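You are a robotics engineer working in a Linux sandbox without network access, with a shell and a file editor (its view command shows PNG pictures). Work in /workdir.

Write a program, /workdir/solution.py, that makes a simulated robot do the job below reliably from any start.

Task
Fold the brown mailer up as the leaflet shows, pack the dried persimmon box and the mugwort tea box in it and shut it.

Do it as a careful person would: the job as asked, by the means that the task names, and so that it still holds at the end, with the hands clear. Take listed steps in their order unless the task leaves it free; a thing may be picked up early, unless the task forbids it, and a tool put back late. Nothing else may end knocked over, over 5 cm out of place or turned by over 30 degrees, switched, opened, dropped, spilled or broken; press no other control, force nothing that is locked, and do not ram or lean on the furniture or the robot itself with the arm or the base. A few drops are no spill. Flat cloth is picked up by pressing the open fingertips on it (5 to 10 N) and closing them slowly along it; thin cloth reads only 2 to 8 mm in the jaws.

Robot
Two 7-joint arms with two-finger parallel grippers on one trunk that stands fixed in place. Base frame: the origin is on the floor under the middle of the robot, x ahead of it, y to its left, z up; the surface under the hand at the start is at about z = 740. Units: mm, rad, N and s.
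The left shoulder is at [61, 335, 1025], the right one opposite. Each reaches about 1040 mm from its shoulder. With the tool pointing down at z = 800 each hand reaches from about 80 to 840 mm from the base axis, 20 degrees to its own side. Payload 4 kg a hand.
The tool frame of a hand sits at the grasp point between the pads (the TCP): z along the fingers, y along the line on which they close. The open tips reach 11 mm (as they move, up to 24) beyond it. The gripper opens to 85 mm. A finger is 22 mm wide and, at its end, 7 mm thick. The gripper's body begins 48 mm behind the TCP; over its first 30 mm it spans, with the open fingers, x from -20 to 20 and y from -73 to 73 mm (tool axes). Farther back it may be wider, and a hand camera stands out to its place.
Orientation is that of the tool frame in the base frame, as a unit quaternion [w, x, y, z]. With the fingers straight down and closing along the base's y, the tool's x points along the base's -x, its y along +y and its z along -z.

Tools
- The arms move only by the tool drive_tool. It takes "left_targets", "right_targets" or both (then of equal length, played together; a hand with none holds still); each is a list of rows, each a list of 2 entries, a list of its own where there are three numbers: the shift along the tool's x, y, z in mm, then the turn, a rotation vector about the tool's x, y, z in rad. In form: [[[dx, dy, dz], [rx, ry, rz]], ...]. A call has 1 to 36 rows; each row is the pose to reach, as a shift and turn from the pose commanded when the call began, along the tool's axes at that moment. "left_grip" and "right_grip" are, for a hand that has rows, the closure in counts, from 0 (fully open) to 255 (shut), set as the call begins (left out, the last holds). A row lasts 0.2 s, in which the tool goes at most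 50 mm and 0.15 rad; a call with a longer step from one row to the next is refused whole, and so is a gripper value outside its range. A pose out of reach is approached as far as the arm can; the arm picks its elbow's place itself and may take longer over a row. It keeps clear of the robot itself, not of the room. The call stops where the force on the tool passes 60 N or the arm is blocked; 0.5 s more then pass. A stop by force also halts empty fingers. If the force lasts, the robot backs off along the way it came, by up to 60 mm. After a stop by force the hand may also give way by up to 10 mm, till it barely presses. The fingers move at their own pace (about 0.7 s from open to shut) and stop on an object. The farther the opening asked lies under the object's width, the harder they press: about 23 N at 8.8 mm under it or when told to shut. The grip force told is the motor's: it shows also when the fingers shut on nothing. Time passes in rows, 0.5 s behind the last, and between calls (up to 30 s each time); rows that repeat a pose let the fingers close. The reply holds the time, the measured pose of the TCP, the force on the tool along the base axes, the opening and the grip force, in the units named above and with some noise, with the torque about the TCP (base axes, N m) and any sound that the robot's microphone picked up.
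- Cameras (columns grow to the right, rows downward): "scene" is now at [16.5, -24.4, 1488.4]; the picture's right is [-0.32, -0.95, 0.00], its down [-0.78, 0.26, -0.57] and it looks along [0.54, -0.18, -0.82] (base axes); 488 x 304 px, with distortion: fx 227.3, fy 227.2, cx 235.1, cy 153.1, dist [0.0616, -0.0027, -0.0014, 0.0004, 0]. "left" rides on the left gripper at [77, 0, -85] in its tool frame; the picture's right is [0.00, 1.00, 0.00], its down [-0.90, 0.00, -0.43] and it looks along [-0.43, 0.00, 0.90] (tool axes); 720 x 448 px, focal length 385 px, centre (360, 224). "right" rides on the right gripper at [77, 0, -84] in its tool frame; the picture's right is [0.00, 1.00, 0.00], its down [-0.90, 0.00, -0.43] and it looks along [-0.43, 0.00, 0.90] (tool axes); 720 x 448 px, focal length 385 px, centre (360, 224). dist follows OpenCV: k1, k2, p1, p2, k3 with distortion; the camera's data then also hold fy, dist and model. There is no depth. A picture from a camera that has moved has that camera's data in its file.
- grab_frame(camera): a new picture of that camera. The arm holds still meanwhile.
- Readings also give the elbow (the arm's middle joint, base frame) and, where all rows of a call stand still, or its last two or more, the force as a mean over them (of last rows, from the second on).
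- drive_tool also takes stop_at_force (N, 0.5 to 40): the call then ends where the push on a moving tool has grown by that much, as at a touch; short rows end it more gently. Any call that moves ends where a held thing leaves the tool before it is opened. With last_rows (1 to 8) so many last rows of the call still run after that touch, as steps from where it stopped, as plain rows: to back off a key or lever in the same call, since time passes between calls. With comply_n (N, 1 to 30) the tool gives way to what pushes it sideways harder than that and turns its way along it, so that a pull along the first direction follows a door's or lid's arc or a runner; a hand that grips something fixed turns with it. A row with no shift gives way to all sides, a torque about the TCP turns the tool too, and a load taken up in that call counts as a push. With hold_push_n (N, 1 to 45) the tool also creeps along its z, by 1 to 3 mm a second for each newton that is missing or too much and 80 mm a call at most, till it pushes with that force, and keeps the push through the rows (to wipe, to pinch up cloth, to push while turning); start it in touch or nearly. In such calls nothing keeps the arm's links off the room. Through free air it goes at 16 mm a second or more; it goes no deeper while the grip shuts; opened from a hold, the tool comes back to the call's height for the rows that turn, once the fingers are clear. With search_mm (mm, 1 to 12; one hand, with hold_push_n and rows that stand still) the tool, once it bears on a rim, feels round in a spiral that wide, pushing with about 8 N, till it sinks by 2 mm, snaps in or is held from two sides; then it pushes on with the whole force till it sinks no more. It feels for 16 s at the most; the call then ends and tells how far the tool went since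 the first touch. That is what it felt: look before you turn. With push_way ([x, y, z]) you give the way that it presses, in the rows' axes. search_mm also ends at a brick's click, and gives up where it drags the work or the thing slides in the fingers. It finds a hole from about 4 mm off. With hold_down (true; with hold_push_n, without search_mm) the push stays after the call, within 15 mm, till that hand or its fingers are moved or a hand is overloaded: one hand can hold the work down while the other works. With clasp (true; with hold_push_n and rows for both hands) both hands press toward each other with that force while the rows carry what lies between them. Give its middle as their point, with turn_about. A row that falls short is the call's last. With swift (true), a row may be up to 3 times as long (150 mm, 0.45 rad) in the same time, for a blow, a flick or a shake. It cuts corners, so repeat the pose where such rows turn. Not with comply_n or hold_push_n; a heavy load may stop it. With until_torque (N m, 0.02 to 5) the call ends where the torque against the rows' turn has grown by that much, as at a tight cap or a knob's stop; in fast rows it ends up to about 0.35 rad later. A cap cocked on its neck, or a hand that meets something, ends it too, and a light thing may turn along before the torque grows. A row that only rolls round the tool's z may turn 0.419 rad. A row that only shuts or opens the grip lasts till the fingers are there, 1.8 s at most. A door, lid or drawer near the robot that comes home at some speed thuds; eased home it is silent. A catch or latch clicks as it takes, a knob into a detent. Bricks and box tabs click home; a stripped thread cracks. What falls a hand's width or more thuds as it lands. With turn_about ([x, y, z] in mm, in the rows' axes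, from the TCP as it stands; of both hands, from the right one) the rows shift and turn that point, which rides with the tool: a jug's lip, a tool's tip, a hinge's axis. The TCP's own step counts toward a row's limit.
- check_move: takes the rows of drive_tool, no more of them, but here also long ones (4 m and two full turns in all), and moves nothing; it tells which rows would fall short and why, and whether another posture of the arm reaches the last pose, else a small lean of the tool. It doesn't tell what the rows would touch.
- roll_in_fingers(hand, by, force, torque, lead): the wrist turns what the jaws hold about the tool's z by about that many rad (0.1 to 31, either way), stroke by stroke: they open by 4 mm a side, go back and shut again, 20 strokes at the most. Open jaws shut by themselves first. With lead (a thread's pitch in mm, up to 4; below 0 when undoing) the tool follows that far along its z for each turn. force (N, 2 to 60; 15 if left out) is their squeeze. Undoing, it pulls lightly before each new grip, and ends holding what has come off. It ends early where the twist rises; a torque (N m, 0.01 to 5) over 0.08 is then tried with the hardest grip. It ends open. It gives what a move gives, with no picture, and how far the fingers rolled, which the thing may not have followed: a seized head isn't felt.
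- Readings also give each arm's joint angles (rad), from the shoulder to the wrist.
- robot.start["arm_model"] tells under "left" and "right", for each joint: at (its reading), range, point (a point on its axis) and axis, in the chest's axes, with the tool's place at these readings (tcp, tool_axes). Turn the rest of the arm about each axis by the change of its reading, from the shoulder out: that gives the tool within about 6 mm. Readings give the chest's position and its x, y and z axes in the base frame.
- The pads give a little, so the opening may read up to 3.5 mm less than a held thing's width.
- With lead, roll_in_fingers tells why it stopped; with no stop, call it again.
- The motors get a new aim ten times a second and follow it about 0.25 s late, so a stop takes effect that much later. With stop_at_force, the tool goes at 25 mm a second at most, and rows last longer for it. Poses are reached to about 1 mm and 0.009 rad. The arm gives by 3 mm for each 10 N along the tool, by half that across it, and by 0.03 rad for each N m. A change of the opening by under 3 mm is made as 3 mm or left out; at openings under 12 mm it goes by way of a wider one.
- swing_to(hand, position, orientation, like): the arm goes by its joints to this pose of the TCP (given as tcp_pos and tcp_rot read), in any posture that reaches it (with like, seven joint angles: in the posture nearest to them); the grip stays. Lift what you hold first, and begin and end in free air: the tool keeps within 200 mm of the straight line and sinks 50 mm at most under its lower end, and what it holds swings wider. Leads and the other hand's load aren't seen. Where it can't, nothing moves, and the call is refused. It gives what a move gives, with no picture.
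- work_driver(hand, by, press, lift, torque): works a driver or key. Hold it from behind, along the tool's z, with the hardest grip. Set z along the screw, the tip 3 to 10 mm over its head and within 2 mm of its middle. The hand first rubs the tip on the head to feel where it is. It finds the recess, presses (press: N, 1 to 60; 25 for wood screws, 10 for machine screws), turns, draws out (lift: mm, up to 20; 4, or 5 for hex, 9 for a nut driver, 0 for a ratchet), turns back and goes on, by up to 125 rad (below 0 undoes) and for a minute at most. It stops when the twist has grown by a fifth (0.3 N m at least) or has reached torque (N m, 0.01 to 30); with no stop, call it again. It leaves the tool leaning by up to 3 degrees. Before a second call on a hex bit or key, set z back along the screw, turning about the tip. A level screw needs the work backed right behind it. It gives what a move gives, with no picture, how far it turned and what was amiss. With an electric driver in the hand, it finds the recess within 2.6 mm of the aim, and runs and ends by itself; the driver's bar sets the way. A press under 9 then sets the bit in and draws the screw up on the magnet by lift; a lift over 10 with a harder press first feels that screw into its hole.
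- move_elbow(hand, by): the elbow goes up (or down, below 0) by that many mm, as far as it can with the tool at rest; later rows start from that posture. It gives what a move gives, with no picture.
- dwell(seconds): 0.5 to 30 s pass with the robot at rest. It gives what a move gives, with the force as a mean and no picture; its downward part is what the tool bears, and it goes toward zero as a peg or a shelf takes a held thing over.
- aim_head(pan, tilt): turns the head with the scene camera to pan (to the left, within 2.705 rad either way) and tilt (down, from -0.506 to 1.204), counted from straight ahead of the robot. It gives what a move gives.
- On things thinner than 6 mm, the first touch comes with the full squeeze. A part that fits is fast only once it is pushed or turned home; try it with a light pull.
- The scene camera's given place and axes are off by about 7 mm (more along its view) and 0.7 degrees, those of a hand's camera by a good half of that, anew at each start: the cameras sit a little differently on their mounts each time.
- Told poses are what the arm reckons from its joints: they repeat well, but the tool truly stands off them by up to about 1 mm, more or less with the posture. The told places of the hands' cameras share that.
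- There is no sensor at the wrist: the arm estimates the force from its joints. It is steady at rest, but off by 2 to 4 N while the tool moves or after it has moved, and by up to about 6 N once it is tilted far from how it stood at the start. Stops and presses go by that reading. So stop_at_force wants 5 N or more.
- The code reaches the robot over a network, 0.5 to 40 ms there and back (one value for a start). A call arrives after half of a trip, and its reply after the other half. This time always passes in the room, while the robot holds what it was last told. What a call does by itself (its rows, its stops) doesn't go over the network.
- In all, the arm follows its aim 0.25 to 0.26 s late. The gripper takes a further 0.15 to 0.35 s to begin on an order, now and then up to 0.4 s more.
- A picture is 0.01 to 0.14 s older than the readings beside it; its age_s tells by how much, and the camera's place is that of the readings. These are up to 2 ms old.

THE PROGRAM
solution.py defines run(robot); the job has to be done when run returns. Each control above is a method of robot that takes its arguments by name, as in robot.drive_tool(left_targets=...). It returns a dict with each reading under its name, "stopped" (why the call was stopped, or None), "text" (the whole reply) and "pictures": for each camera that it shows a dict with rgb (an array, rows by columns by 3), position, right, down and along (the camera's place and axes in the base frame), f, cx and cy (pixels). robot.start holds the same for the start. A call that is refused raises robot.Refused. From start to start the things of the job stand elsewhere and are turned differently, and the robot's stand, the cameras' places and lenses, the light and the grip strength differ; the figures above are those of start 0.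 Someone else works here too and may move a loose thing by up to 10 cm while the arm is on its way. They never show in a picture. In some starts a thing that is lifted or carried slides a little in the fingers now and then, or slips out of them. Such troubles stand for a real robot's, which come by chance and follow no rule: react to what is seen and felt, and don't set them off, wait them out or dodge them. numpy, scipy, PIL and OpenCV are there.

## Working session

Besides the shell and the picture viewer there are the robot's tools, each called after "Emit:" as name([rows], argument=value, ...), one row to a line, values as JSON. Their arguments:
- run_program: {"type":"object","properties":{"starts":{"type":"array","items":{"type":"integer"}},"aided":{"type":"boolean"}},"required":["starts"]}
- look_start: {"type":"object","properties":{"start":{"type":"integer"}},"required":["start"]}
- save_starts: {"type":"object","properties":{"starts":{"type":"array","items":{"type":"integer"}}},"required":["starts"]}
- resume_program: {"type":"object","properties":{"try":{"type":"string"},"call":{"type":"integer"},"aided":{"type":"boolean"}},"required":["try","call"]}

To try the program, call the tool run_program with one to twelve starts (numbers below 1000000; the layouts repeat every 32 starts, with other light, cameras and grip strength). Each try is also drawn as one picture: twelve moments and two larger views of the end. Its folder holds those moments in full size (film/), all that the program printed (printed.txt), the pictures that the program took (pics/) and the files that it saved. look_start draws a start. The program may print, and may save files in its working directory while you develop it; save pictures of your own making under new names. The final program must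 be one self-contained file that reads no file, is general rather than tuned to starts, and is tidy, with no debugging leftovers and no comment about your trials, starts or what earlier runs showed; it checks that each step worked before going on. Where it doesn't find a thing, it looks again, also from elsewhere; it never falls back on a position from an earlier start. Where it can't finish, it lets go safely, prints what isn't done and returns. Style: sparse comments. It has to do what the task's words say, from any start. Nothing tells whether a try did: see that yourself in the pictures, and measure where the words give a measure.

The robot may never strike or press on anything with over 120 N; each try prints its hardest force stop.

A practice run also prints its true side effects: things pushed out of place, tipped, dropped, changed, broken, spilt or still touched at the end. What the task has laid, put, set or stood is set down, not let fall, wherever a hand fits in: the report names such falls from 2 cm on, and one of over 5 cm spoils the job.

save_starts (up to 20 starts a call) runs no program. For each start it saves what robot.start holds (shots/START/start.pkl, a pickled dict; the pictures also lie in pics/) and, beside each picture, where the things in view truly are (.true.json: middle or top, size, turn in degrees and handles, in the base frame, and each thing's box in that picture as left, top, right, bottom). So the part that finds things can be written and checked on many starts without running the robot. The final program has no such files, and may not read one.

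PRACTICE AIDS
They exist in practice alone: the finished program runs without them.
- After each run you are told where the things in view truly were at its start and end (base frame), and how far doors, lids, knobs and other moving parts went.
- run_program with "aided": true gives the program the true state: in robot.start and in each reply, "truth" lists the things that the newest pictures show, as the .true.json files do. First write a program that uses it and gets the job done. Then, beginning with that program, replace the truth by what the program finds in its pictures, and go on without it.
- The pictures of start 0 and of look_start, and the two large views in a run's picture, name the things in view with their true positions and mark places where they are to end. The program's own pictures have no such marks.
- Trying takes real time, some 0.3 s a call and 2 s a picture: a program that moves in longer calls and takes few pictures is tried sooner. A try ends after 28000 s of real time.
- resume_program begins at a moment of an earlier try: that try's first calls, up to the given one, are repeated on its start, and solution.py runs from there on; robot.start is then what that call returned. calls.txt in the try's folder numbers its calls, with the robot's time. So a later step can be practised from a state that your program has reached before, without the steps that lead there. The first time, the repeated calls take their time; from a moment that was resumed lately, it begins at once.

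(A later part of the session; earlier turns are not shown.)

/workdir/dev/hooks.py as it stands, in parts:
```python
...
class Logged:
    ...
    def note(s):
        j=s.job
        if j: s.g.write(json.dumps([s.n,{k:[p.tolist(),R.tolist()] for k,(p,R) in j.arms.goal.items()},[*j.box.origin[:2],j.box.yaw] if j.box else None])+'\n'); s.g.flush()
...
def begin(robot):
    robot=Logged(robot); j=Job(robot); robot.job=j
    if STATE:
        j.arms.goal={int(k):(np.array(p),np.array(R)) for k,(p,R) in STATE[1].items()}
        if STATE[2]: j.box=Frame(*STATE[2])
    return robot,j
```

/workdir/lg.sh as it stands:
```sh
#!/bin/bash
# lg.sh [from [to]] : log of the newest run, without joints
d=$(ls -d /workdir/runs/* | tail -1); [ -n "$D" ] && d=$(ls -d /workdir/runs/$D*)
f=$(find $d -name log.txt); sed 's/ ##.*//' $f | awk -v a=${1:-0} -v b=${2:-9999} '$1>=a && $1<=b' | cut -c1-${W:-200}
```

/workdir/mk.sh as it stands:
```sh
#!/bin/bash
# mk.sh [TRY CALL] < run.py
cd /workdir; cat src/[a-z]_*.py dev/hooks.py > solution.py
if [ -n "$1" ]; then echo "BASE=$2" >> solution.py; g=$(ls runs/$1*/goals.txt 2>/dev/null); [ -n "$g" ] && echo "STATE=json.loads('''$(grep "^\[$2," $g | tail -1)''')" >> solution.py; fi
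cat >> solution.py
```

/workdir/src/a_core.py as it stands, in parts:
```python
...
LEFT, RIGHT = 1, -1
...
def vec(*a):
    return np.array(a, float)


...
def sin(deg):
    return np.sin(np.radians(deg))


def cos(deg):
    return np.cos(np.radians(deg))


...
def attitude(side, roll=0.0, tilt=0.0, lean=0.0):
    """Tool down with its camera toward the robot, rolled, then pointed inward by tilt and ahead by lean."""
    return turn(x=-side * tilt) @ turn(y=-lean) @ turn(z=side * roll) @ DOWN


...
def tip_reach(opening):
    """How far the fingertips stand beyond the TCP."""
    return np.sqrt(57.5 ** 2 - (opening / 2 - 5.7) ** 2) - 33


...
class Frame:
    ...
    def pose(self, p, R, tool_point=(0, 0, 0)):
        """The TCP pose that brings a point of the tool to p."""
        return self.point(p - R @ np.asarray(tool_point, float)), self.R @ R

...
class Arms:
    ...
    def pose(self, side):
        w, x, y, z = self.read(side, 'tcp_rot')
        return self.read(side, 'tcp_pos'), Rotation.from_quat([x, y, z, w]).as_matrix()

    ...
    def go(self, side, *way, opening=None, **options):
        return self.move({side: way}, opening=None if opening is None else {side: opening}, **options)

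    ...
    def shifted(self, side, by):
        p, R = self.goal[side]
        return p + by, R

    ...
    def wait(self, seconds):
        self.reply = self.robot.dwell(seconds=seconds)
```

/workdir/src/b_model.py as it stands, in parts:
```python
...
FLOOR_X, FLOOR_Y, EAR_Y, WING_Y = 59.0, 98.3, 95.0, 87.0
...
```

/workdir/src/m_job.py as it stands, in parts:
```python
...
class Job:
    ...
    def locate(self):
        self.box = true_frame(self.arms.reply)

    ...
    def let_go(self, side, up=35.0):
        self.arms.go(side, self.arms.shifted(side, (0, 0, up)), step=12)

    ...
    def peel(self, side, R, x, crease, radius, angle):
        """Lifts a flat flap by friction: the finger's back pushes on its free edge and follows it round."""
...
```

```bash
cd /workdir && W=220 ./lg.sh | grep -v taken | sed 's/bw=[^ ]* //; s/fw=[^ ]* //; s/[lr][bf]e=[^ ]* //g'; cat runs/025*/printed.txt; ls runs/025*/pics/*.png
```

```text
74 run:464 t175.6 L[0.3 235.1 -0.1] F[1 5 5] o0 l=-8.3 M[512, -24, 741] 2 0 
76 run:469 t176.8 L[-0.1 232.4 13.2] F[0 4 0] o0 liw=4.5 low=1.5 lwt=4.7 l=-8.1 M[512, -25, 741] 2 0 
78 run:469 t178.0 L[0.6 228.4 27.0] F[0 2 1] o0 liw=8.4 low=4.2 lwt=8.8 l=-8.1 M[512, -25, 741] 2 0 
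80 run:469 t179.2 L[0.3 221.5 38.8] F[0 3 1] o0 liw=13.2 low=5.5 lwt=13.8 l=-8.0 M[512, -25, 741] 2 0 
82 run:471 t180.0 L[0.2 220.6 41.8] F[0 2 0] o0 liw=13.3 low=6.7 lwt=14.0 l=-7.9 M[512, -25, 741] 2 0 
83 run:471 t180.7 L[0.3 219.6 43.2] F[0 2 0] o0 liw=13.6 low=7.1 lwt=14.2 l=-7.8 M[512, -25, 741] 2 0 
84 run:471 t181.4 L[0.3 218.4 45.1] F[1 2 1] o0 liw=14.3 low=7.2 lwt=15.1 l=-7.8 M[512, -25, 741] 2 0 
86 run:471 t182.2 L[0.4 217.1 46.7] F[1 3 2] o0 liw=14.4 low=7.4 lwt=16.7 l=-7.8 M[512, -25, 741] 2 0 
87 run:471 t182.9 L[0.1 215.3 49.3] F[0 2 2] o0 liw=14.5 low=7.3 lwt=19.3 l=-7.8 M[512, -25, 741] 2 0 
88 run:471 t183.6 L[0.3 213.6 50.4] F[-2 2 3] o0 liw=14.6 low=6.8 lwt=21.8 l=-7.8 M[512, -26, 741] 2 0 
90 run:471 t184.4 L[0.1 211.9 52.2] F[0 2 3] o0 liw=14.6 low=6.6 lwt=24.2 l=-7.8 M[512, -26, 741] 2 0 
91 run:471 t185.1 L[0.1 210.6 53.9] F[0 1 3] o0 liw=14.6 low=6.8 lwt=25.2 l=-7.8 M[512, -26, 741] 2 0 
92 run:471 t186.1 L[0.3 208.5 55.8] F[0 1 2] o0 liw=14.0 low=6.6 lwt=27.2 l=-7.8 M[512, -26, 741] 2 0 
94 run:471 t187.0 L[-0.5 206.1 57.2] F[1 -2 1] o0 liw=-1.4 lwt=7.0 l=-8.0 M[512, -26, 741] 2 0 
95 run:471 t187.7 L[-0.4 204.9 58.6] F[1 -3 1] o0 liw=-1.4 lwt=7.0 l=-8.0 M[512, -26, 741] 2 0 
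96 run:471 t188.4 L[0.1 203.3 60.4] F[0 -2 1] o0 liw=-1.4 lwt=7.0 l=-8.0 M[512, -26, 741] 2 0 
[511.77777778 -24.         740.        ] 2.0057700445659603
runs/025_start4/pics/103_left.png
runs/025_start4/pics/105_left.png
runs/025_start4/pics/107_left.png
runs/025_start4/pics/109_left.png
runs/025_start4/pics/113_left.png
runs/025_start4/pics/117_left.png
runs/025_start4/pics/122_left.png
runs/025_start4/pics/126_left.png
```

```bash
cd /workdir && python3 -c "
import cv2,glob,numpy as np
I=[cv2.resize(cv2.imread(f)[200:360,260:460],None,fx=2,fy=2,interpolation=cv2.INTER_CUBIC) for f in sorted(glob.glob('runs/025*/pics/*.png'))]
I=[(255*(i/255.)**0.6).astype(np.uint8) for i in I]
cv2.imwrite('tmp/a.png',np.vstack([np.hstack(I[:4]),np.hstack(I[4:])]))"
```

```text
(no output)
```

View /workdir/tmp/a.png

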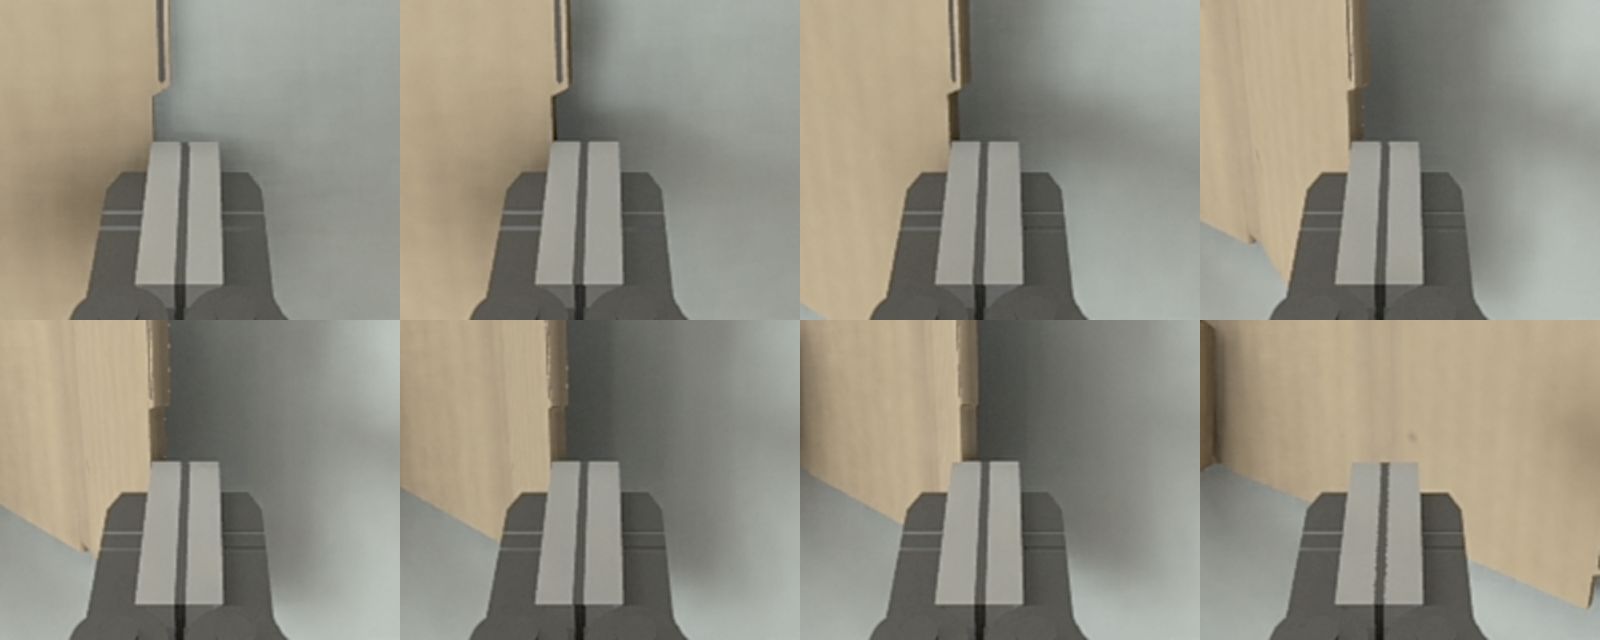

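```bash
cd /workdir && cat > run2.py <<'E'
def run(robot):
    robot,j=begin(robot); j.locate(); arms,box=j.arms,j.box; side=LEFT
    arms.go(RIGHT,arms.shifted(RIGHT,(0,0,-8)),step=3)
    R=attitude(side)
    def tip(y,z,tilt=0): return box.tip((0,side*y,z),attitude(side,tilt=tilt))
    j.peel(side,R,0,166,63.3,60)
    arms.go(side,tip(240,40,10),tip(238,7,25),tip(227,7,25),step=15)
    def arc(a):
        r=np.interp(a,(0,20,53,90),(128,120,108,104))
        return tip(FLOOR_Y+r*cos(a),r*sin(a),25)
    for a in range(5,85,20): arms.go(side,*(arc(a+k) for k in np.arange(1,9)*2.5))
    for a in range(75,215,15):
        arms.go(side,*(tip(95+np.interp(a+k,(90,180),(42,52))*cos(a+k),65+np.interp(a+k,(90,180),(42,52))*sin(a+k),np.interp(a+k,(90,150),(25,0))) for k in(5,10,15)))
    robot.grab_frame(camera='left'); robot.note()
E
./mk.sh 024 73 < run2.py; cat > lq.sh <<'E'
#!/bin/bash
W=260 ./lg.sh "$@" | grep -v taken | sed 's/r[bf]e=[^ ]* //g; s/rlw=4 //; s/ l=-1 / /'
E
chmod +x lq.sh
```

```text
(no output)
```

Emit:
resume_program(try="024_start4", call=73, aided=true)

```text
start 4: the program ran to its end; ended at 206 s after 21 calls; force stops 0; side effects: parcel right front ear is still touched; parcel lid is still touched; parcel right dust is still touched; parcel right back ear is still touched; parcel left inner is still touched; picture: runs/026_start4/film.png
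truly, at the start (base frame, mm): brown mailer middle [569.0, -169.0, 741.0], turned -45.0 degrees; dried persimmon box middle [643.0, 215.0, 750.0], turned -99.0 degrees; brown mailer inside top [572.0, -166.0, 743.0], turned -45.0 degrees; mugwort tea box middle [680.0, -475.0, 749.0], turned -90.0 degrees; brown mailer left inner wall middle [428.0, -28.0, 741.0], turned to 0.0 degrees (shut 90.0, open 0.0); brown mailer left wall top middle [452.0, -52.0, 741.0], turned to 0.0 degrees (shut 90.0, open 0.0); brown mailer left outer wall middle [477.0, -77.0, 741.0], turned to -0.0 degrees (shut 90.0, open 0.0); brown mailer left back ear middle [546.0, -20.0, 741.0], turned to 0.0 degrees (shut 90.0, open 0.0); brown mailer left front ear middle [420.0, -146.0, 741.0], turned to -0.0 degrees (shut 90.0, open 0.0); brown mailer front wall middle [505.0, -233.0, 741.0], turned to 0.0 degrees (shut 90.0, open 0.0); brown mailer right front ear middle [592.0, -317.0, 741.0], turned to -0.0 degrees (shut 90.0, open 0.0); brown mailer left lid wing middle [618.0, 37.0, 741.0], turned to 0.0 degrees (shut 90.0, open 0.0); brown mailer right outer wall middle [661.0, -260.0, 741.0], turned to -0.0 degrees (shut 90.0, open 0.0); brown mailer back wall middle [633.0, -104.0, 741.0], turned to -0.0 degrees (shut 90.0, open 0.0); brown mailer right wall top middle [686.0, -285.0, 741.0], turned to 0.0 degrees (shut 90.0, open 0.0); brown mailer right inner wall middle [710.0, -309.0, 741.0], turned to 0.0 degrees (shut 90.0, open 0.0)
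truly, at the end (base frame, mm): brown mailer middle [512.0, -28.0, 741.0], turned -87.0 degrees; dried persimmon box middle [643.0, 215.0, 750.0], turned -99.0 degrees; brown mailer inside top [516.0, -28.0, 743.0], turned -87.0 degrees; mugwort tea box middle [680.0, -475.0, 749.0], turned -90.0 degrees; brown mailer left inner wall middle [509.0, 48.0, 778.0], turned to 51.0 degrees (shut 90.0, open 0.0); brown mailer left wall top middle [508.0, 68.0, 804.0], turned to 97.7 degrees (shut 90.0, open 0.0); brown mailer left outer wall middle [508.0, 71.0, 773.0], turned to 88.8 degrees (shut 90.0, open 0.0); brown mailer right back ear middle [549.0, -122.0, 772.0], turned to 88.4 degrees (shut 90.0, open 0.0); brown mailer right front ear middle [484.0, -125.0, 771.0], turned to 88.2 degrees (shut 90.0, open 0.0); brown mailer right outer wall middle [518.0, -158.0, 742.0], turned to 0.5 degrees (shut 90.0, open 0.0); brown mailer front wall middle [453.0, -30.0, 773.0], turned to 91.0 degrees (shut 90.0, open 0.0); brown mailer right lid wing middle [582.0, -135.0, 862.0], turned to 0.3 degrees (shut 90.0, open 0.0); brown mailer back wall middle [571.0, -25.0, 773.0], turned to 89.5 degrees (shut 90.0, open 0.0); brown mailer right wall top middle [519.0, -193.0, 742.0], turned to -0.1 degrees (shut 90.0, open 0.0); brown mailer left lid wing middle [572.0, 85.0, 862.0], turned to 0.1 degrees (shut 90.0, open 0.0); brown mailer lid middle [577.0, -25.0, 862.0], turned to -5.1 degrees (shut 90.0, open 0.0)
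truly, parts that move: brown mailer left inner wall turns from 90 (shut) to 0 (open) degrees: 0 at the start, 0 to 51 on the way, 51 at the end; brown mailer left wall top turns from 90 (shut) to 0 (open) degrees: 0 at the start, -0.2 to 97.7 on the way, 97.7 at the end; brown mailer left outer wall turns from 90 (shut) to 0 (open) degrees: -0 at the start, -0.1 to 90.4 on the way, 88.8 at the end; brown mailer left back ear turns from 90 (shut) to 0 (open) degrees: 0 at the start, 0 to 90 on the way, 89.5 at the end; brown mailer left front ear turns from 90 (shut) to 0 (open) degrees: -0 at the start, -0 to 90 on the way, 89.5 at the end; brown mailer front wall turns from 90 (shut) to 0 (open) degrees: 0 at the start, 0 to 92.3 on the way, 91 at the end; brown mailer right front ear turns from 90 (shut) to 0 (open) degrees: -0 at the start, -0 to 88.2 on the way, 88.2 at the end; brown mailer left lid wing turns from 90 (shut) to 0 (open) degrees: 0 at the start, 0 to 0.1 on the way, 0.1 at the end
```

```bash
cd /workdir && ./lq.sh
```

```text
74 run:462 t175.6 R[1.9 -97.8 42.9] F[-2 0 16] o35 bw=92 fw=92 l=-10 M[512, -24, 741] 2 0 
75 peel:276 t176.4 L[-0.1 247.0 8.1] F[1 -1 0] o0 bw=92 fw=92 l=-10 M[512, -24, 742] 2 0 
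76 peel:277 t178.3 L[0.8 235.2 -0.0] F[0 6 4] o0 bw=92 fw=92 l=-9 M[512, -24, 741] 2 0 
77 peel:278 t182.0 L[-0.5 206.5 51.4] F[-1 6 6] o0 bw=91 fw=92 lbe=82 liw=35 lwt=19 M[512, -26, 741] 2 0 
78 peel:279 t183.6 L[-0.1 210.4 64.4] F[0 -2 0] o0 bw=91 fw=92 liw=12 lwt=4 M[512, -26, 741] 2 0 
79 run:466 t185.5 L[0.4 231.3 7.9] F[0 3 2] o0 bw=91 fw=92 liw=12 lwt=4 l=-8 M[512, -27, 741] 2 0 
80 run:470 t187.7 L[-0.1 206.6 50.4] F[0 0 1] o0 bw=91 fw=92 liw=28 low=7 lwt=15 l=-8 M[512, -28, 741] 2 0 
81 run:470 t189.8 L[0.2 178.2 79.2] F[1 0 1] o0 bw=90 fw=91 lbe=82 liw=36 low=19 lwt=22 M[512, -28, 742] 2 0 
82 run:470 t191.9 L[0.0 144.9 97.3] F[-1 0 0] o0 bw=90 lbe=85 lfe=86 liw=39 low=36 lwt=24 M[512, -28, 742] 2 0 
83 run:470 t194.1 L[0.0 108.9 105.5] F[0 0 2] o0 bw=90 lbe=87 lfe=88 liw=41 low=55 lwt=25 M[512, -28, 741] 2 0 
84 run:472 t195.9 L[-0.4 96.4 108.2] F[2 0 1] o0 bw=90 lbe=88 lfe=88 liw=38 low=64 lwt=23 M[512, -28, 741] 2 0 
85 run:472 t197.1 L[-0.7 84.6 108.2] F[0 0 2] o0 lbe=88 lfe=89 liw=36 low=72 lwt=22 l=-5 M[512, -28, 741] 2 0 
86 run:472 t198.2 L[-0.4 73.7 105.2] F[2 -1 3] o0 lbe=89 lfe=89 liw=37 low=78 lwt=22 l=-5 M[512, -28, 741] 2 0 
87 run:472 t199.3 L[-0.6 62.4 99.3] F[1 -1 3] o0 lbe=89 lfe=89 liw=38 low=84 lwt=23 l=-5 M[512, -28, 741] 2 0 
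88 run:472 t200.4 L[-0.8 54.0 89.9] F[1 0 3] o0 lbe=90 lfe=90 liw=41 low=90 lwt=25 l=-5 M[512, -28, 741] 2 0 
89 run:472 t201.6 L[-0.6 47.7 78.7] F[2 1 1] o0 lbe=90 lfe=90 liw=45 low=90 lwt=35 l=-5 M[512, -28, 741] 2 0 
90 run:472 t202.7 L[-0.4 43.5 66.5] F[1 -1 2] o0 fw=91 lbe=90 lfe=90 liw=47 low=90 lwt=48 l=-5 M[512, -28, 741] 3 0 
91 run:472 t203.8 L[-0.9 45.2 52.4] F[3 -1 3] o0 bw=90 fw=91 lbe=90 lfe=90 liw=47 low=90 lwt=65 M[512, -28, 741] 3 0 
92 run:472 t205.0 L[-0.4 51.1 39.4] F[-1 -1 4] o0 bw=90 fw=91 lbe=90 lfe=90 liw=47 low=90 lwt=83 M[512, -28, 741] 3 0 
93 run:472 t206.1 L[-0.6 58.0 28.7] F[1 -3 1] o0 bw=90 fw=91 lbe=90 lfe=90 liw=51 low=89 lwt=98 M[512, -28, 741] 3 0 
```

```bash
cd /workdir && cat > run2.py <<'E'
def run(robot):
    robot,j=begin(robot); j.locate(); arms,box=j.arms,j.box; side=LEFT
    def pad(y,z,w,tilt=0): return box.pose(vec(0,side*y,z),attitude(side,tilt=tilt),(0,-side*w/2,tip_reach(w)))
    arms.go(side,pad(144,97,66,25),opening=66,rest=2)
    arms.go(side,pad(126,102,66,25),pad(108,105,66,22),step=8)
    about=lambda a:vec(95,65)+np.interp(a,(90,180),(42,50))*vec(cos(a),sin(a))
    arms.go(side,*(pad(*about(a),66,np.interp(a,(90,150),(20,0))) for a in range(90,201,7)))
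    for y,z in((52,38),(63,29),(74,24),(83,22)):
        w=102-y; arms.go(side,pad(y,z,w),opening=w,step=5,rest=1)
    robot.grab_frame(camera='left')
    arms.go(side,pad(90,22,9.5),opening=0,step=5,rest=3)
    robot.grab_frame(camera='left')
    arms.go(side,pad(90,16,9.5),step=2,rest=1)
    arms.go(side,pad(90,22,9.5),step=2,opening=30,rest=2)
    arms.go(side,arms.shifted(side,(0,0,70)),step=20)
    robot.grab_frame(camera='left'); robot.note()
E
./mk.sh 026 82 < run2.py
```

```text
(no output)
```

Emit:
resume_program(try="026_start4", call=82, aided=true)

```text
start 4: the program ran to its end; ended at 210 s after 14 calls; force stops 0; side effects: parcel right front ear is still touched; parcel lid is still touched; parcel right dust is still touched; parcel right back ear is still touched; picture: runs/027_start4/film.png
truly, at the start (base frame, mm): brown mailer middle [569.0, -169.0, 741.0], turned -45.0 degrees; dried persimmon box middle [643.0, 215.0, 750.0], turned -99.0 degrees; brown mailer inside top [572.0, -166.0, 743.0], turned -45.0 degrees; mugwort tea box middle [680.0, -475.0, 749.0], turned -90.0 degrees; brown mailer left inner wall middle [428.0, -28.0, 741.0], turned to 0.0 degrees (shut 90.0, open 0.0); brown mailer left wall top middle [452.0, -52.0, 741.0], turned to 0.0 degrees (shut 90.0, open 0.0); brown mailer left outer wall middle [477.0, -77.0, 741.0], turned to -0.0 degrees (shut 90.0, open 0.0); brown mailer left back ear middle [546.0, -20.0, 741.0], turned to 0.0 degrees (shut 90.0, open 0.0); brown mailer left front ear middle [420.0, -146.0, 741.0], turned to -0.0 degrees (shut 90.0, open 0.0); brown mailer front wall middle [505.0, -233.0, 741.0], turned to 0.0 degrees (shut 90.0, open 0.0); brown mailer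 right front ear middle [592.0, -317.0, 741.0], turned to -0.0 degrees (shut 90.0, open 0.0); brown mailer left lid wing middle [618.0, 37.0, 741.0], turned to 0.0 degrees (shut 90.0, open 0.0); brown mailer right outer wall middle [661.0, -260.0, 741.0], turned to -0.0 degrees (shut 90.0, open 0.0); brown mailer back wall middle [633.0, -104.0, 741.0], turned to -0.0 degrees (shut 90.0, open 0.0); brown mailer right wall top middle [686.0, -285.0, 741.0], turned to 0.0 degrees (shut 90.0, open 0.0); brown mailer right inner wall middle [710.0, -309.0, 741.0], turned to 0.0 degrees (shut 90.0, open 0.0)
truly, at the end (base frame, mm): brown mailer middle [512.0, -23.0, 743.0], turned -88.0 degrees; dried persimmon box middle [643.0, 215.0, 750.0], turned -99.0 degrees; brown mailer inside top [516.0, -23.0, 745.0], turned -88.0 degrees; mugwort tea box middle [680.0, -475.0, 749.0], turned -90.0 degrees; brown mailer left inner wall middle [508.0, 89.0, 816.0], turned to 73.6 degrees (shut 90.0, open 0.0); brown mailer right back ear middle [549.0, -120.0, 772.0], turned to 84.4 degrees (shut 90.0, open 0.0); brown mailer right front ear middle [483.0, -122.0, 771.0], turned to 83.8 degrees (shut 90.0, open 0.0); brown mailer left lid wing middle [573.0, 87.0, 866.0], turned to 0.1 degrees (shut 90.0, open 0.0); brown mailer right outer wall middle [517.0, -153.0, 742.0], turned to 1.7 degrees (shut 90.0, open 0.0); brown mailer left wall top middle [507.0, 115.0, 798.0], turned to 25.2 degrees (shut 90.0, open 0.0); brown mailer right lid wing middle [581.0, -133.0, 862.0], turned to -0.1 degrees (shut 90.0, open 0.0); brown mailer left front ear middle [476.0, 71.0, 774.0], turned to 87.8 degrees (shut 90.0, open 0.0); brown mailer right wall top middle [518.0, -188.0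, 742.0], turned to -0.1 degrees (shut 90.0, open 0.0); brown mailer left outer wall middle [508.0, 95.0, 770.0], turned to 50.8 degrees (shut 90.0, open 0.0); brown mailer lid middle [577.0, -23.0, 863.0], turned to -4.5 degrees (shut 90.0, open 0.0); brown mailer right inner wall middle [519.0, -222.0, 743.0], turned to 0.1 degrees (shut 90.0, open 0.0)
truly, parts that move: brown mailer left inner wall turns from 90 (shut) to 0 (open) degrees: 0 at the start, 0 to 133.6 on the way, 73.6 at the end; brown mailer left wall top turns from 90 (shut) to 0 (open) degrees: 0 at the start, -0.2 to 54.8 on the way, 25.2 at the end; brown mailer left outer wall turns from 90 (shut) to 0 (open) degrees: -0 at the start, -0.1 to 90.5 on the way, 50.8 at the end; brown mailer left back ear turns from 90 (shut) to 0 (open) degrees: 0 at the start, 0 to 90.2 on the way, 86.2 at the end; brown mailer left front ear turns from 90 (shut) to 0 (open) degrees: -0 at the start, -0 to 90.2 on the way, 87.8 at the end; brown mailer front wall turns from 90 (shut) to 0 (open) degrees: 0 at the start, 0 to 92.3 on the way, 91 at the end; brown mailer right front ear turns from 90 (shut) to 0 (open) degrees: -0 at the start, -0 to 88.2 on the way, 83.8 at the end; brown mailer left lid wing turns from 90 (shut) to 0 (open) degrees: 0 at the start, 0 to 0.1 on the way, 0.1 at the end
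```

```bash
cd /workdir && ./lq.sh
```

```text
83 run:463 t193.6 L[-0.6 175.6 84.0] F[0 -1 2] o66 bw=89 lbe=84 lfe=87 liw=41 low=38 lwt=24 M[512, -28, 741] 2 0 
84 run:464 t195.3 L[0.5 140.2 93.7] F[0 0 1] o66 bw=89 lbe=87 lfe=88 liw=42 low=57 lwt=24 M[512, -28, 741] 2 0 
85 run:466 t199.1 L[0.2 80.8 53.6] F[1 -1 4] o66 fw=91 lbe=90 lfe=90 liw=82 low=90 lwt=28 M[512, -28, 741] 2 0 
86 run:468 t200.4 L[-0.5 77.6 39.3] F[1 -1 2] o50 fw=91 lbe=90 lfe=90 liw=100 low=90 lwt=26 M[512, -28, 741] 2 0 
87 run:468 t201.5 L[-0.3 83.4 30.0] F[1 -2 1] o40 fw=91 lbe=89 lfe=89 liw=118 low=87 lwt=25 M[512, -28, 741] 2 0 
88 run:468 t202.7 L[-0.1 88.4 25.1] F[-1 -4 1] o28 fw=91 lbe=90 lfe=90 liw=132 low=90 lwt=23 M[512, -28, 741] 2 0 
89 run:468 t203.6 L[0.1 90.6 23.2] F[0 -6 0] o22 fw=91 lbe=90 lfe=90 liw=134 low=90 lwt=27 M[512, -26, 742] 2 0 
91 run:470 t205.0 L[-0.0 95.0 22.7] F[-1 -4 1] o15 fw=91 lbe=90 lfe=90 liw=130 low=90 lwt=40 M[512, -25, 741] 2 0 
93 run:472 t206.8 L[0.1 97.8 20.9] F[-4 2 10] o10 fw=91 lbe=90 lfe=90 liw=124 low=90 lwt=55 M[512, -25, 741] 2 0 
94 run:473 t208.4 L[0.1 95.5 23.5] F[0 -3 -1] o31 fw=91 lbe=90 lfe=90 liw=120 low=90 lwt=42 M[512, -25, 742] 2 0 
95 run:474 t209.9 L[-0.2 96.0 93.8] F[1 -1 0] o30 lbe=86 lfe=88 liw=74 low=51 lwt=25 l=-4 row=2 M[512, -23, 743] 2 1 
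```

```bash
cd /workdir && cat > run2.py <<'E'
def run(robot):
    robot,j=begin(robot); j.locate(); arms,box=j.arms,j.box; side=LEFT
    def pad(y,z,w,tilt=0): return box.pose(vec(0,side*y,z),attitude(side,tilt=tilt),(0,-side*w/2,tip_reach(w)))
    about=lambda a:vec(95,65)+np.interp(a,(90,180),(42,50))*vec(cos(a),sin(a))
    arms.go(side,*(pad(*about(a),0) for a in range(210,89,-15)),pad(125,112,0),pad(150,110,0))
    arms.go(side,pad(150,95,66,10),opening=66,rest=2)
    arms.go(side,pad(126,100,66,10),pad(108,105,66,10),step=8)
    for b in (90,150): arms.go(side,*(pad(*about(a),66,np.interp(a,(90,150),(10,0))) for a in range(b,b+51,10)))
    for y,z in((52,38),(63,29),(74,24),(83,22)):
        w=102-y; arms.go(side,pad(y,z,w),opening=w,step=5,rest=1)
    robot.grab_frame(camera='left')
    arms.go(side,pad(90,22,9.5),opening=0,step=5,rest=3)
    robot.grab_frame(camera='left')
    arms.go(side,pad(90,16,9.5),step=2,rest=1)
    arms.go(side,pad(90,22,9.5),step=2,opening=30,rest=2)
    arms.go(side,arms.shifted(side,(0,0,70)),step=20)
    robot.grab_frame(camera='left'); robot.note()
E
./mk.sh 026 93 < run2.py
```

```text
(no output)
```

Emit:
resume_program(try="026_start4", call=93, aided=true)

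```text
start 4: the program ran to its end; ended at 227 s after 16 calls; force stops 0; side effects: parcel right front ear is still touched; parcel right dust is still touched; parcel right back ear is still touched; picture: runs/028_start4/film.png
truly, at the start (base frame, mm): brown mailer middle [569.0, -169.0, 741.0], turned -45.0 degrees; dried persimmon box middle [643.0, 215.0, 750.0], turned -99.0 degrees; brown mailer inside top [572.0, -166.0, 743.0], turned -45.0 degrees; mugwort tea box middle [680.0, -475.0, 749.0], turned -90.0 degrees; brown mailer left inner wall middle [428.0, -28.0, 741.0], turned to 0.0 degrees (shut 90.0, open 0.0); brown mailer left wall top middle [452.0, -52.0, 741.0], turned to 0.0 degrees (shut 90.0, open 0.0); brown mailer left outer wall middle [477.0, -77.0, 741.0], turned to -0.0 degrees (shut 90.0, open 0.0); brown mailer left back ear middle [546.0, -20.0, 741.0], turned to 0.0 degrees (shut 90.0, open 0.0); brown mailer left front ear middle [420.0, -146.0, 741.0], turned to -0.0 degrees (shut 90.0, open 0.0); brown mailer front wall middle [505.0, -233.0, 741.0], turned to 0.0 degrees (shut 90.0, open 0.0); brown mailer right front ear middle [592.0, -317.0, 741.0], turned to -0.0 degrees (shut 90.0, open 0.0); brown mailer left lid wing middle [618.0, 37.0, 741.0], turned to 0.0 degrees (shut 90.0, open 0.0); brown mailer right outer wall middle [661.0, -260.0, 741.0], turned to -0.0 degrees (shut 90.0, open 0.0); brown mailer back wall middle [633.0, -104.0, 741.0], turned to -0.0 degrees (shut 90.0, open 0.0); brown mailer right wall top middle [686.0, -285.0, 741.0], turned to 0.0 degrees (shut 90.0, open 0.0); brown mailer right inner wall middle [710.0, -309.0, 741.0], turned to 0.0 degrees (shut 90.0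, open 0.0)
truly, at the end (base frame, mm): brown mailer middle [514.0, -43.0, 741.0], turned -87.0 degrees; dried persimmon box middle [643.0, 215.0, 750.0], turned -99.0 degrees; brown mailer inside top [518.0, -43.0, 743.0], turned -87.0 degrees; mugwort tea box middle [680.0, -475.0, 749.0], turned -90.0 degrees; brown mailer right front ear middle [485.0, -132.0, 771.0], turned to 105.5 degrees (shut 90.0, open 0.0); brown mailer right back ear middle [550.0, -132.0, 771.0], turned to 99.4 degrees (shut 90.0, open 0.0); brown mailer left lid wing middle [572.0, 70.0, 862.0], turned to 0.1 degrees (shut 90.0, open 0.0); brown mailer left inner wall middle [507.0, 110.0, 797.0], turned to 3.2 degrees (shut 90.0, open 0.0); brown mailer right outer wall middle [520.0, -173.0, 742.0], turned to 0.1 degrees (shut 90.0, open 0.0); brown mailer right lid wing middle [581.0, -151.0, 862.0], turned to 1.1 degrees (shut 90.0, open 0.0); brown mailer left front ear middle [478.0, 52.0, 771.0], turned to 86.1 degrees (shut 90.0, open 0.0); brown mailer left back ear middle [542.0, 56.0, 771.0], turned to 83.2 degrees (shut 90.0, open 0.0); brown mailer front wall middle [456.0, -46.0, 773.0], turned to 91.8 degrees (shut 90.0, open 0.0); brown mailer right wall top middle [521.0, -208.0, 742.0], turned to -0.1 degrees (shut 90.0, open 0.0); brown mailer back wall middle [572.0, -41.0, 773.0], turned to 90.9 degrees (shut 90.0, open 0.0); brown mailer left wall top middle [507.0, 115.0, 763.0], turned to 80.0 degrees (shut 90.0, open 0.0)
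truly, parts that move: brown mailer left inner wall turns from 90 (shut) to 0 (open) degrees: 0 at the start, -13.2 to 51 on the way, 3.2 at the end; brown mailer left wall top turns from 90 (shut) to 0 (open) degrees: 0 at the start, 0 to 138.8 on the way, 80 at the end; brown mailer left outer wall turns from 90 (shut) to 0 (open) degrees: -0 at the start, -0.1 to 90.4 on the way, -0 at the end; brown mailer left back ear turns from 90 (shut) to 0 (open) degrees: 0 at the start, 0 to 90 on the way, 83.2 at the end; brown mailer left front ear turns from 90 (shut) to 0 (open) degrees: -0 at the start, -0 to 90 on the way, 86.1 at the end; brown mailer front wall turns from 90 (shut) to 0 (open) degrees: 0 at the start, 0 to 92.3 on the way, 91.8 at the end; brown mailer right front ear turns from 90 (shut) to 0 (open) degrees: -0 at the start, -0 to 105.7 on the way, 105.5 at the end; brown mailer left lid wing turns from 90 (shut) to 0 (open) degrees: 0 at the start, 0 to 0.1 on the way, 0.1 at the end
```

```bash
cd /workdir && ./lq.sh
```

```text
94 run:464 t209.0 L[-1.2 151.2 110.0] F[2 -1 0] o0 bw=90 fw=91 liw=26 low=49 lwt=48 M[512, -28, 741] 3 0 
95 run:465 t210.3 L[-0.2 183.9 88.9] F[0 0 0] o66 bw=90 fw=91 liw=26 low=49 lwt=48 M[512, -28, 741] 3 0 
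96 run:466 t212.4 L[-1.0 141.6 99.5] F[2 -2 0] o66 bw=90 lbe=86 lfe=88 liw=26 low=51 lwt=49 M[512, -28, 741] 3 0 
97 run:467 t214.1 L[-0.6 93.2 94.7] F[1 0 1] o66 lbe=86 lfe=88 liw=26 low=49 lwt=48 l=-5 M[512, -28, 741] 3 0 
98 run:467 t215.8 L[-0.8 84.3 55.0] F[-3 4 12] o70 fw=91 lbe=85 lfe=87 liw=34 low=36 lwt=88 M[512, -28, 741] 3 0 
99 run:469 t217.6 L[0.7 83.4 55.2] F[-5 10 30] o56 fw=91 lbe=86 lfe=87 liw=19 low=36 lwt=102 M[513, -30, 741] 2 0 
100 run:469 t218.8 L[0.9 88.3 54.4] F[-7 12 44] o46 fw=91 lbe=84 lfe=87 liw=8 low=35 lwt=112 M[513, -30, 741] 2 0 
101 run:469 t219.9 L[0.9 94.2 53.4] F[-8 15 54] o35 bw=90 lbe=84 lfe=87 liw=-13 low=34 lwt=131 M[513, -30, 741] 2 0 
102 run:469 t221.3 L[0.3 93.8 26.5] F[2 2 9] o23 fw=92 lbe=85 lfe=84 liw=12 lwt=139 rlw=1 M[514, -43, 741] 2 0 
104 run:471 t222.7 L[0.2 93.9 26.6] F[2 0 9] o22 bw=91 fw=92 lbe=84 lfe=84 liw=12 lwt=139 rlw=1 M[514, -43, 742] 2 0 
106 run:473 t224.1 L[0.2 93.7 26.6] F[-1 2 20] o22 bw=91 fw=92 lbe=85 lfe=84 liw=12 lwt=139 rlw=1 M[514, -43, 741] 2 0 
107 run:474 t225.6 L[-1.3 95.9 23.1] F[-1 0 0] o30 fw=92 lbe=86 lfe=86 liw=16 lwt=136 rlw=1 M[514, -43, 741] 3 0 
108 run:475 t226.9 L[-0.6 95.9 93.4] F[1 -1 0] o30 bw=91 fw=92 lbe=83 lfe=86 liw=3 lwt=80 rlw=1 M[514, -43, 741] 3 0 
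```

```bash
cd /workdir && cat > run2.py <<'E'
def run(robot):
    robot,j=begin(robot); j.locate(); arms,box=j.arms,j.box; side=LEFT
    def pad(y,z,w,tilt=0): return box.pose(vec(0,side*y,z),attitude(side,tilt=tilt),(0,-side*w/2,tip_reach(w)))
    arms.go(side,pad(140,88,66,10),pad(118,88,66,10),pad(98,87,66,10),step=8)
    arms.go(side,pad(78,79,66,10),pad(60,65,66,5),step=7)
    arms.go(side,pad(50,52,66),step=6)
    for y,z in((53,38),(63,29),(74,24),(83,22)):
        w=102-y; arms.go(side,pad(y,z,w),opening=w,step=5,rest=1)
    robot.grab_frame(camera='left')
    arms.go(side,pad(90,22,9.5),opening=0,step=5,rest=3)
    robot.grab_frame(camera='left')
    arms.go(side,pad(90,16,9.5),step=2,rest=1)
    arms.go(side,pad(90,22,9.5),step=2,opening=30,rest=2)
    arms.go(side,arms.shifted(side,(0,0,70)),step=20)
    robot.grab_frame(camera='left'); robot.note()
E
./mk.sh 028 95 < run2.py
```

```text
(no output)
```

Emit:
resume_program(try="028_start4", call=95, aided=true)

```text
start 4: the program ran to its end; ended at 226 s after 14 calls; force stops 0; side effects: parcel right front ear is still touched; parcel lid is still touched; parcel right dust is still touched; parcel right back ear is still touched; picture: runs/029_start4/film.png
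truly, at the start (base frame, mm): brown mailer middle [569.0, -169.0, 741.0], turned -45.0 degrees; dried persimmon box middle [643.0, 215.0, 750.0], turned -99.0 degrees; brown mailer inside top [572.0, -166.0, 743.0], turned -45.0 degrees; mugwort tea box middle [680.0, -475.0, 749.0], turned -90.0 degrees; brown mailer left inner wall middle [428.0, -28.0, 741.0], turned to 0.0 degrees (shut 90.0, open 0.0); brown mailer left wall top middle [452.0, -52.0, 741.0], turned to 0.0 degrees (shut 90.0, open 0.0); brown mailer left outer wall middle [477.0, -77.0, 741.0], turned to -0.0 degrees (shut 90.0, open 0.0); brown mailer left back ear middle [546.0, -20.0, 741.0], turned to 0.0 degrees (shut 90.0, open 0.0); brown mailer left front ear middle [420.0, -146.0, 741.0], turned to -0.0 degrees (shut 90.0, open 0.0); brown mailer front wall middle [505.0, -233.0, 741.0], turned to 0.0 degrees (shut 90.0, open 0.0); brown mailer right front ear middle [592.0, -317.0, 741.0], turned to -0.0 degrees (shut 90.0, open 0.0); brown mailer left lid wing middle [618.0, 37.0, 741.0], turned to 0.0 degrees (shut 90.0, open 0.0); brown mailer right outer wall middle [661.0, -260.0, 741.0], turned to -0.0 degrees (shut 90.0, open 0.0); brown mailer back wall middle [633.0, -104.0, 741.0], turned to -0.0 degrees (shut 90.0, open 0.0); brown mailer right wall top middle [686.0, -285.0, 741.0], turned to 0.0 degrees (shut 90.0, open 0.0); brown mailer right inner wall middle [710.0, -309.0, 741.0], turned to 0.0 degrees (shut 90.0, open 0.0)
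truly, at the end (base frame, mm): brown mailer middle [512.0, -23.0, 744.0], turned -88.0 degrees; dried persimmon box middle [643.0, 215.0, 750.0], turned -99.0 degrees; brown mailer inside top [516.0, -23.0, 745.0], turned -88.0 degrees; mugwort tea box middle [680.0, -475.0, 749.0], turned -90.0 degrees; brown mailer left inner wall middle [508.0, 88.0, 820.0], turned to 37.2 degrees (shut 90.0, open 0.0); brown mailer right back ear middle [549.0, -120.0, 772.0], turned to 83.7 degrees (shut 90.0, open 0.0); brown mailer right front ear middle [484.0, -122.0, 771.0], turned to 83.1 degrees (shut 90.0, open 0.0); brown mailer right outer wall middle [517.0, -153.0, 742.0], turned to 2.0 degrees (shut 90.0, open 0.0); brown mailer left lid wing middle [573.0, 87.0, 867.0], turned to 0.1 degrees (shut 90.0, open 0.0); brown mailer left wall top middle [507.0, 114.0, 799.0], turned to 54.3 degrees (shut 90.0, open 0.0); brown mailer left front ear middle [477.0, 71.0, 775.0], turned to 87.9 degrees (shut 90.0, open 0.0); brown mailer right lid wing middle [582.0, -133.0, 862.0], turned to 0.0 degrees (shut 90.0, open 0.0); brown mailer right wall top middle [519.0, -187.0, 742.0], turned to -0.1 degrees (shut 90.0, open 0.0); brown mailer left outer wall middle [508.0, 95.0, 771.0], turned to 50.3 degrees (shut 90.0, open 0.0); brown mailer lid middle [577.0, -23.0, 864.0], turned to -5.1 degrees (shut 90.0, open 0.0); brown mailer right inner wall middle [520.0, -222.0, 743.0], turned to 0.1 degrees (shut 90.0, open 0.0)
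truly, parts that move: brown mailer left inner wall turns from 90 (shut) to 0 (open) degrees: 0 at the start, 0 to 69 on the way, 37.2 at the end; brown mailer left wall top turns from 90 (shut) to 0 (open) degrees: 0 at the start, 0 to 98.1 on the way, 54.3 at the end; brown mailer left outer wall turns from 90 (shut) to 0 (open) degrees: -0 at the start, -0 to 89.1 on the way, 50.3 at the end; brown mailer left back ear turns from 90 (shut) to 0 (open) degrees: 0 at the start, 0 to 0 on the way, 0 at the end; brown mailer left front ear turns from 90 (shut) to 0 (open) degrees: -0 at the start, -0 to 89.5 on the way, 87.9 at the end; brown mailer front wall turns from 90 (shut) to 0 (open) degrees: 0 at the start, 0 to 91.2 on the way, 91.2 at the end; brown mailer right front ear turns from 90 (shut) to 0 (open) degrees: -0 at the start, -0 to 88.3 on the way, 83.1 at the end; brown mailer left lid wing turns from 90 (shut) to 0 (open) degrees: 0 at the start, 0 to 0.1 on the way, 0.1 at the end
```

```bash
cd /workdir && ./lq.sh
```

```text
96 run:463 t212.6 L[-0.9 131.9 80.9] F[2 -2 1] o66 bw=90 fw=91 liw=26 low=62 lwt=55 M[512, -28, 741] 3 0 
97 run:464 t214.7 L[-0.9 93.6 62.4] F[1 -1 2] o66 bw=90 fw=91 liw=32 low=81 lwt=70 M[512, -28, 741] 3 0 
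98 run:465 t215.8 L[-0.5 84.0 52.4] F[0 0 0] o66 bw=90 fw=91 liw=35 low=84 lwt=78 l=-5 M[512, -28, 741] 3 0 
99 run:467 t217.2 L[-1.0 77.9 38.5] F[1 -1 1] o50 bw=90 fw=91 liw=43 low=87 lwt=83 l=-5 M[512, -28, 741] 3 0 
100 run:467 t218.3 L[-0.5 82.9 29.5] F[1 -3 2] o40 bw=90 fw=91 liw=47 low=88 lwt=94 M[512, -28, 741] 3 0 
101 run:467 t219.4 L[-0.8 88.8 24.3] F[0 -3 0] o29 bw=90 fw=91 liw=58 low=89 lwt=98 M[512, -28, 741] 2 0 
102 run:467 t220.4 L[-0.2 90.5 23.0] F[2 -6 1] o23 bw=90 fw=91 liw=64 low=89 lwt=98 M[512, -26, 741] 2 0 
104 run:469 t221.8 L[-0.6 91.6 23.2] F[2 -7 2] o22 bw=90 fw=91 lfe=90 liw=68 low=89 lwt=94 M[512, -25, 742] 2 0 
106 run:471 t223.1 L[-0.4 91.9 23.0] F[0 -4 12] o22 bw=90 fw=91 lfe=90 liw=69 low=89 lwt=94 M[512, -25, 741] 2 0 
107 run:472 t224.7 L[-1.1 94.7 22.5] F[0 -3 -1] o30 bw=90 fw=91 lfe=90 liw=68 low=89 lwt=94 M[512, -25, 742] 2 0 
108 run:473 t226.0 L[-0.7 96.1 93.0] F[0 -1 -1] o30 lfe=88 liw=37 low=50 lwt=54 l=-5 row=2 M[512, -23, 744] 2 1 
```

```bash
cd /workdir && cat > run2.py <<'E'
DEC=1
def run(robot):
    robot,j=begin(robot); j.locate(); arms,box=j.arms,j.box; side=LEFT
    def pad(y,z,w,tilt=0): return box.pose(vec(0,side*y,z),attitude(side,tilt=tilt),(0,-side*w/2,tip_reach(w)))
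    for y,z in((62,17),(66,12),(70,9)):
        w=101-y; arms.go(side,pad(y,z,w),opening=w,step=3,rest=1)
    arms.go(side,pad(79,9,20),opening=20,step=3,rest=2)
    arms.go(side,pad(90,10,9.5),opening=0,step=2,rest=3)
    robot.grab_frame(camera='left')
    arms.go(side,pad(90,14,9.5),step=1,rest=1)
    arms.go(side,pad(90,2,9.5),step=2,rest=1)
    arms.go(side,pad(90,10,9.5),step=2,opening=30,rest=2)
    arms.go(side,arms.shifted(side,(0,0,70)),step=20)
    robot.grab_frame(camera='left'); robot.note()
E
./mk.sh 029 100 < run2.py; sed -i 's/s\/rlw=4 \/\/;/s\/rlw=[^ ]* \/\/; s\/[bf]w=9[^ ]* \/\/g;/' lq.sh
```

```text
(no output)
```

Emit:
resume_program(try="029_start4", call=100, aided=true)

```text
start 4: the program ran to its end; ended at 232 s after 11 calls; force stops 0; side effects: parcel right front ear is still touched; parcel lid is still touched; parcel right dust is still touched; parcel right back ear is still touched; picture: runs/030_start4/film.png
truly, at the start (base frame, mm): brown mailer middle [569.0, -169.0, 741.0], turned -45.0 degrees; dried persimmon box middle [643.0, 215.0, 750.0], turned -99.0 degrees; brown mailer inside top [572.0, -166.0, 743.0], turned -45.0 degrees; mugwort tea box middle [680.0, -475.0, 749.0], turned -90.0 degrees; brown mailer left inner wall middle [428.0, -28.0, 741.0], turned to 0.0 degrees (shut 90.0, open 0.0); brown mailer left wall top middle [452.0, -52.0, 741.0], turned to 0.0 degrees (shut 90.0, open 0.0); brown mailer left outer wall middle [477.0, -77.0, 741.0], turned to -0.0 degrees (shut 90.0, open 0.0); brown mailer left back ear middle [546.0, -20.0, 741.0], turned to 0.0 degrees (shut 90.0, open 0.0); brown mailer left front ear middle [420.0, -146.0, 741.0], turned to -0.0 degrees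 (shut 90.0, open 0.0); brown mailer front wall middle [505.0, -233.0, 741.0], turned to 0.0 degrees (shut 90.0, open 0.0); brown mailer right front ear middle [592.0, -317.0, 741.0], turned to -0.0 degrees (shut 90.0, open 0.0); brown mailer left lid wing middle [618.0, 37.0, 741.0], turned to 0.0 degrees (shut 90.0, open 0.0); brown mailer right outer wall middle [661.0, -260.0, 741.0], turned to -0.0 degrees (shut 90.0, open 0.0); brown mailer back wall middle [633.0, -104.0, 741.0], turned to -0.0 degrees (shut 90.0, open 0.0); brown mailer right wall top middle [686.0, -285.0, 741.0], turned to 0.0 degrees (shut 90.0, open 0.0); brown mailer right inner wall middle [710.0, -309.0, 741.0], turned to 0.0 degrees (shut 90.0, open 0.0)
truly, at the end (base frame, mm): brown mailer middle [512.0, -26.0, 742.0], turned -87.0 degrees; dried persimmon box middle [643.0, 215.0, 750.0], turned -99.0 degrees; brown mailer inside top [516.0, -26.0, 743.0], turned -87.0 degrees; mugwort tea box middle [680.0, -475.0, 749.0], turned -90.0 degrees; brown mailer left wall top middle [508.0, 69.0, 805.0], turned to 77.1 degrees (shut 90.0, open 0.0); brown mailer right back ear middle [549.0, -121.0, 772.0], turned to 86.8 degrees (shut 90.0, open 0.0); brown mailer right front ear middle [484.0, -124.0, 771.0], turned to 86.6 degrees (shut 90.0, open 0.0); brown mailer left inner wall middle [508.0, 65.0, 775.0], turned to 102.1 degrees (shut 90.0, open 0.0); brown mailer left lid wing middle [572.0, 87.0, 862.0], turned to 0.1 degrees (shut 90.0, open 0.0); brown mailer right outer wall middle [518.0, -156.0, 742.0], turned to 0.8 degrees (shut 90.0, open 0.0); brown mailer left outer wall middle [508.0, 72.0, 773.0], turned to 89.7 degrees (shut 90.0, open 0.0); brown mailer left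 front ear middle [476.0, 67.0, 771.0], turned to 89.5 degrees (shut 90.0, open 0.0); brown mailer right lid wing middle [582.0, -134.0, 862.0], turned to 0.3 degrees (shut 90.0, open 0.0); brown mailer right wall top middle [519.0, -191.0, 742.0], turned to -0.1 degrees (shut 90.0, open 0.0); brown mailer lid middle [577.0, -23.0, 862.0], turned to -5.0 degrees (shut 90.0, open 0.0); brown mailer back wall middle [571.0, -24.0, 773.0], turned to 89.5 degrees (shut 90.0, open 0.0)
truly, parts that move: brown mailer left inner wall turns from 90 (shut) to 0 (open) degrees: 0 at the start, 0 to 109.3 on the way, 102.1 at the end; brown mailer left wall top turns from 90 (shut) to 0 (open) degrees: 0 at the start, 0 to 98.2 on the way, 77.1 at the end; brown mailer left outer wall turns from 90 (shut) to 0 (open) degrees: -0 at the start, -0 to 90.1 on the way, 89.7 at the end; brown mailer left back ear turns from 90 (shut) to 0 (open) degrees: 0 at the start, 0 to 0 on the way, 0 at the end; brown mailer left front ear turns from 90 (shut) to 0 (open) degrees: -0 at the start, -0 to 89.6 on the way, 89.5 at the end; brown mailer front wall turns from 90 (shut) to 0 (open) degrees: 0 at the start, 0 to 91.2 on the way, 91.2 at the end; brown mailer right front ear turns from 90 (shut) to 0 (open) degrees: -0 at the start, -0 to 88.3 on the way, 86.6 at the end; brown mailer left lid wing turns from 90 (shut) to 0 (open) degrees: 0 at the start, 0 to 0.1 on the way, 0.1 at the end
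```

```bash
cd /workdir && ./lq.sh
```

```text
101 run:465 t220.0 L[-1.0 82.0 17.9] F[1 -1 3] o40 bw=89.5 liw=49.5 low=88.8 lwt=98.0 M[512, -28, 741] 3 0 
102 run:465 t221.2 L[-1.0 83.7 12.5] F[2 -2 3] o35 bw=89.5 liw=55.8 low=89.0 lwt=98.1 M[512, -28, 741] 3 0 
103 run:465 t222.3 L[-0.3 85.8 9.7] F[1 -3 3] o32 bw=89.5 liw=60.7 low=89.1 lwt=98.2 M[512, -28, 741] 3 0 
104 run:466 t223.6 L[-0.2 88.4 10.0] F[0 -5 1] o25 bw=89.5 liw=73.4 low=89.0 lwt=90.4 M[512, -27, 742] 2 0 
105 run:467 t225.4 L[-0.2 96.9 10.6] F[0 -1 2] o9 bw=89.5 liw=108.9 low=90.0 lwt=71.2 M[512, -26, 741] 2 0 
107 run:469 t226.9 L[-0.7 96.6 13.6] F[1 1 -2] o9 bw=89.5 lfe=89.6 liw=109.3 low=90.0 lwt=70.8 M[512, -26, 743] 3 1 
108 run:470 t228.9 L[-0.8 96.6 10.5] F[-4 6 14] o9 bw=89.5 lfe=89.6 liw=108.5 low=90.1 lwt=71.7 M[512, -26, 741] 3 0 
109 run:471 t230.6 L[-0.7 95.8 11.5] F[0 0 1] o30 bw=89.5 lfe=89.5 liw=102.4 low=89.7 lwt=76.7 M[512, -26, 742] 3 0 
110 run:472 t231.9 L[-0.6 95.9 81.4] F[2 0 1] o30 bw=89.5 lfe=89.5 liw=102.1 low=89.7 lwt=77.1 l=-5.0 M[512, -26, 742] 3 0 
```

```bash
cd /workdir && cat > run2.py <<'E'
DEC=1
def run(robot):
    robot,j=begin(robot); j.locate(); arms,box=j.arms,j.box; side=LEFT
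    def tip(y,z,tilt=0): return box.tip((0,side*y,z),attitude(side,tilt=tilt))
    arms.go(side,tip(92,85),opening=0,rest=2)
    arms.go(side,tip(92,70),step=8)
    for z in (63,58,52): arms.go(side,tip(92,z),step=2,rest=1)
    arms.go(side,tip(92,90),step=8)
    robot.grab_frame(camera='left')
    j.let_go(RIGHT,50); arms.wait(3); robot.grab_frame(camera='scene')
    robot.note()
E
./mk.sh 030 110 < run2.py; sed -i 's/ s\/\[bf\]w=9\[^ \]\* \/\/g;//' lq.sh; cat lq.sh
```

```text
#!/bin/bash
W=260 ./lg.sh "$@" | grep -v taken | sed 's/r[bf]e=[^ ]* //g; s/rlw=[^ ]* //; s/ l=-1 / /'
```

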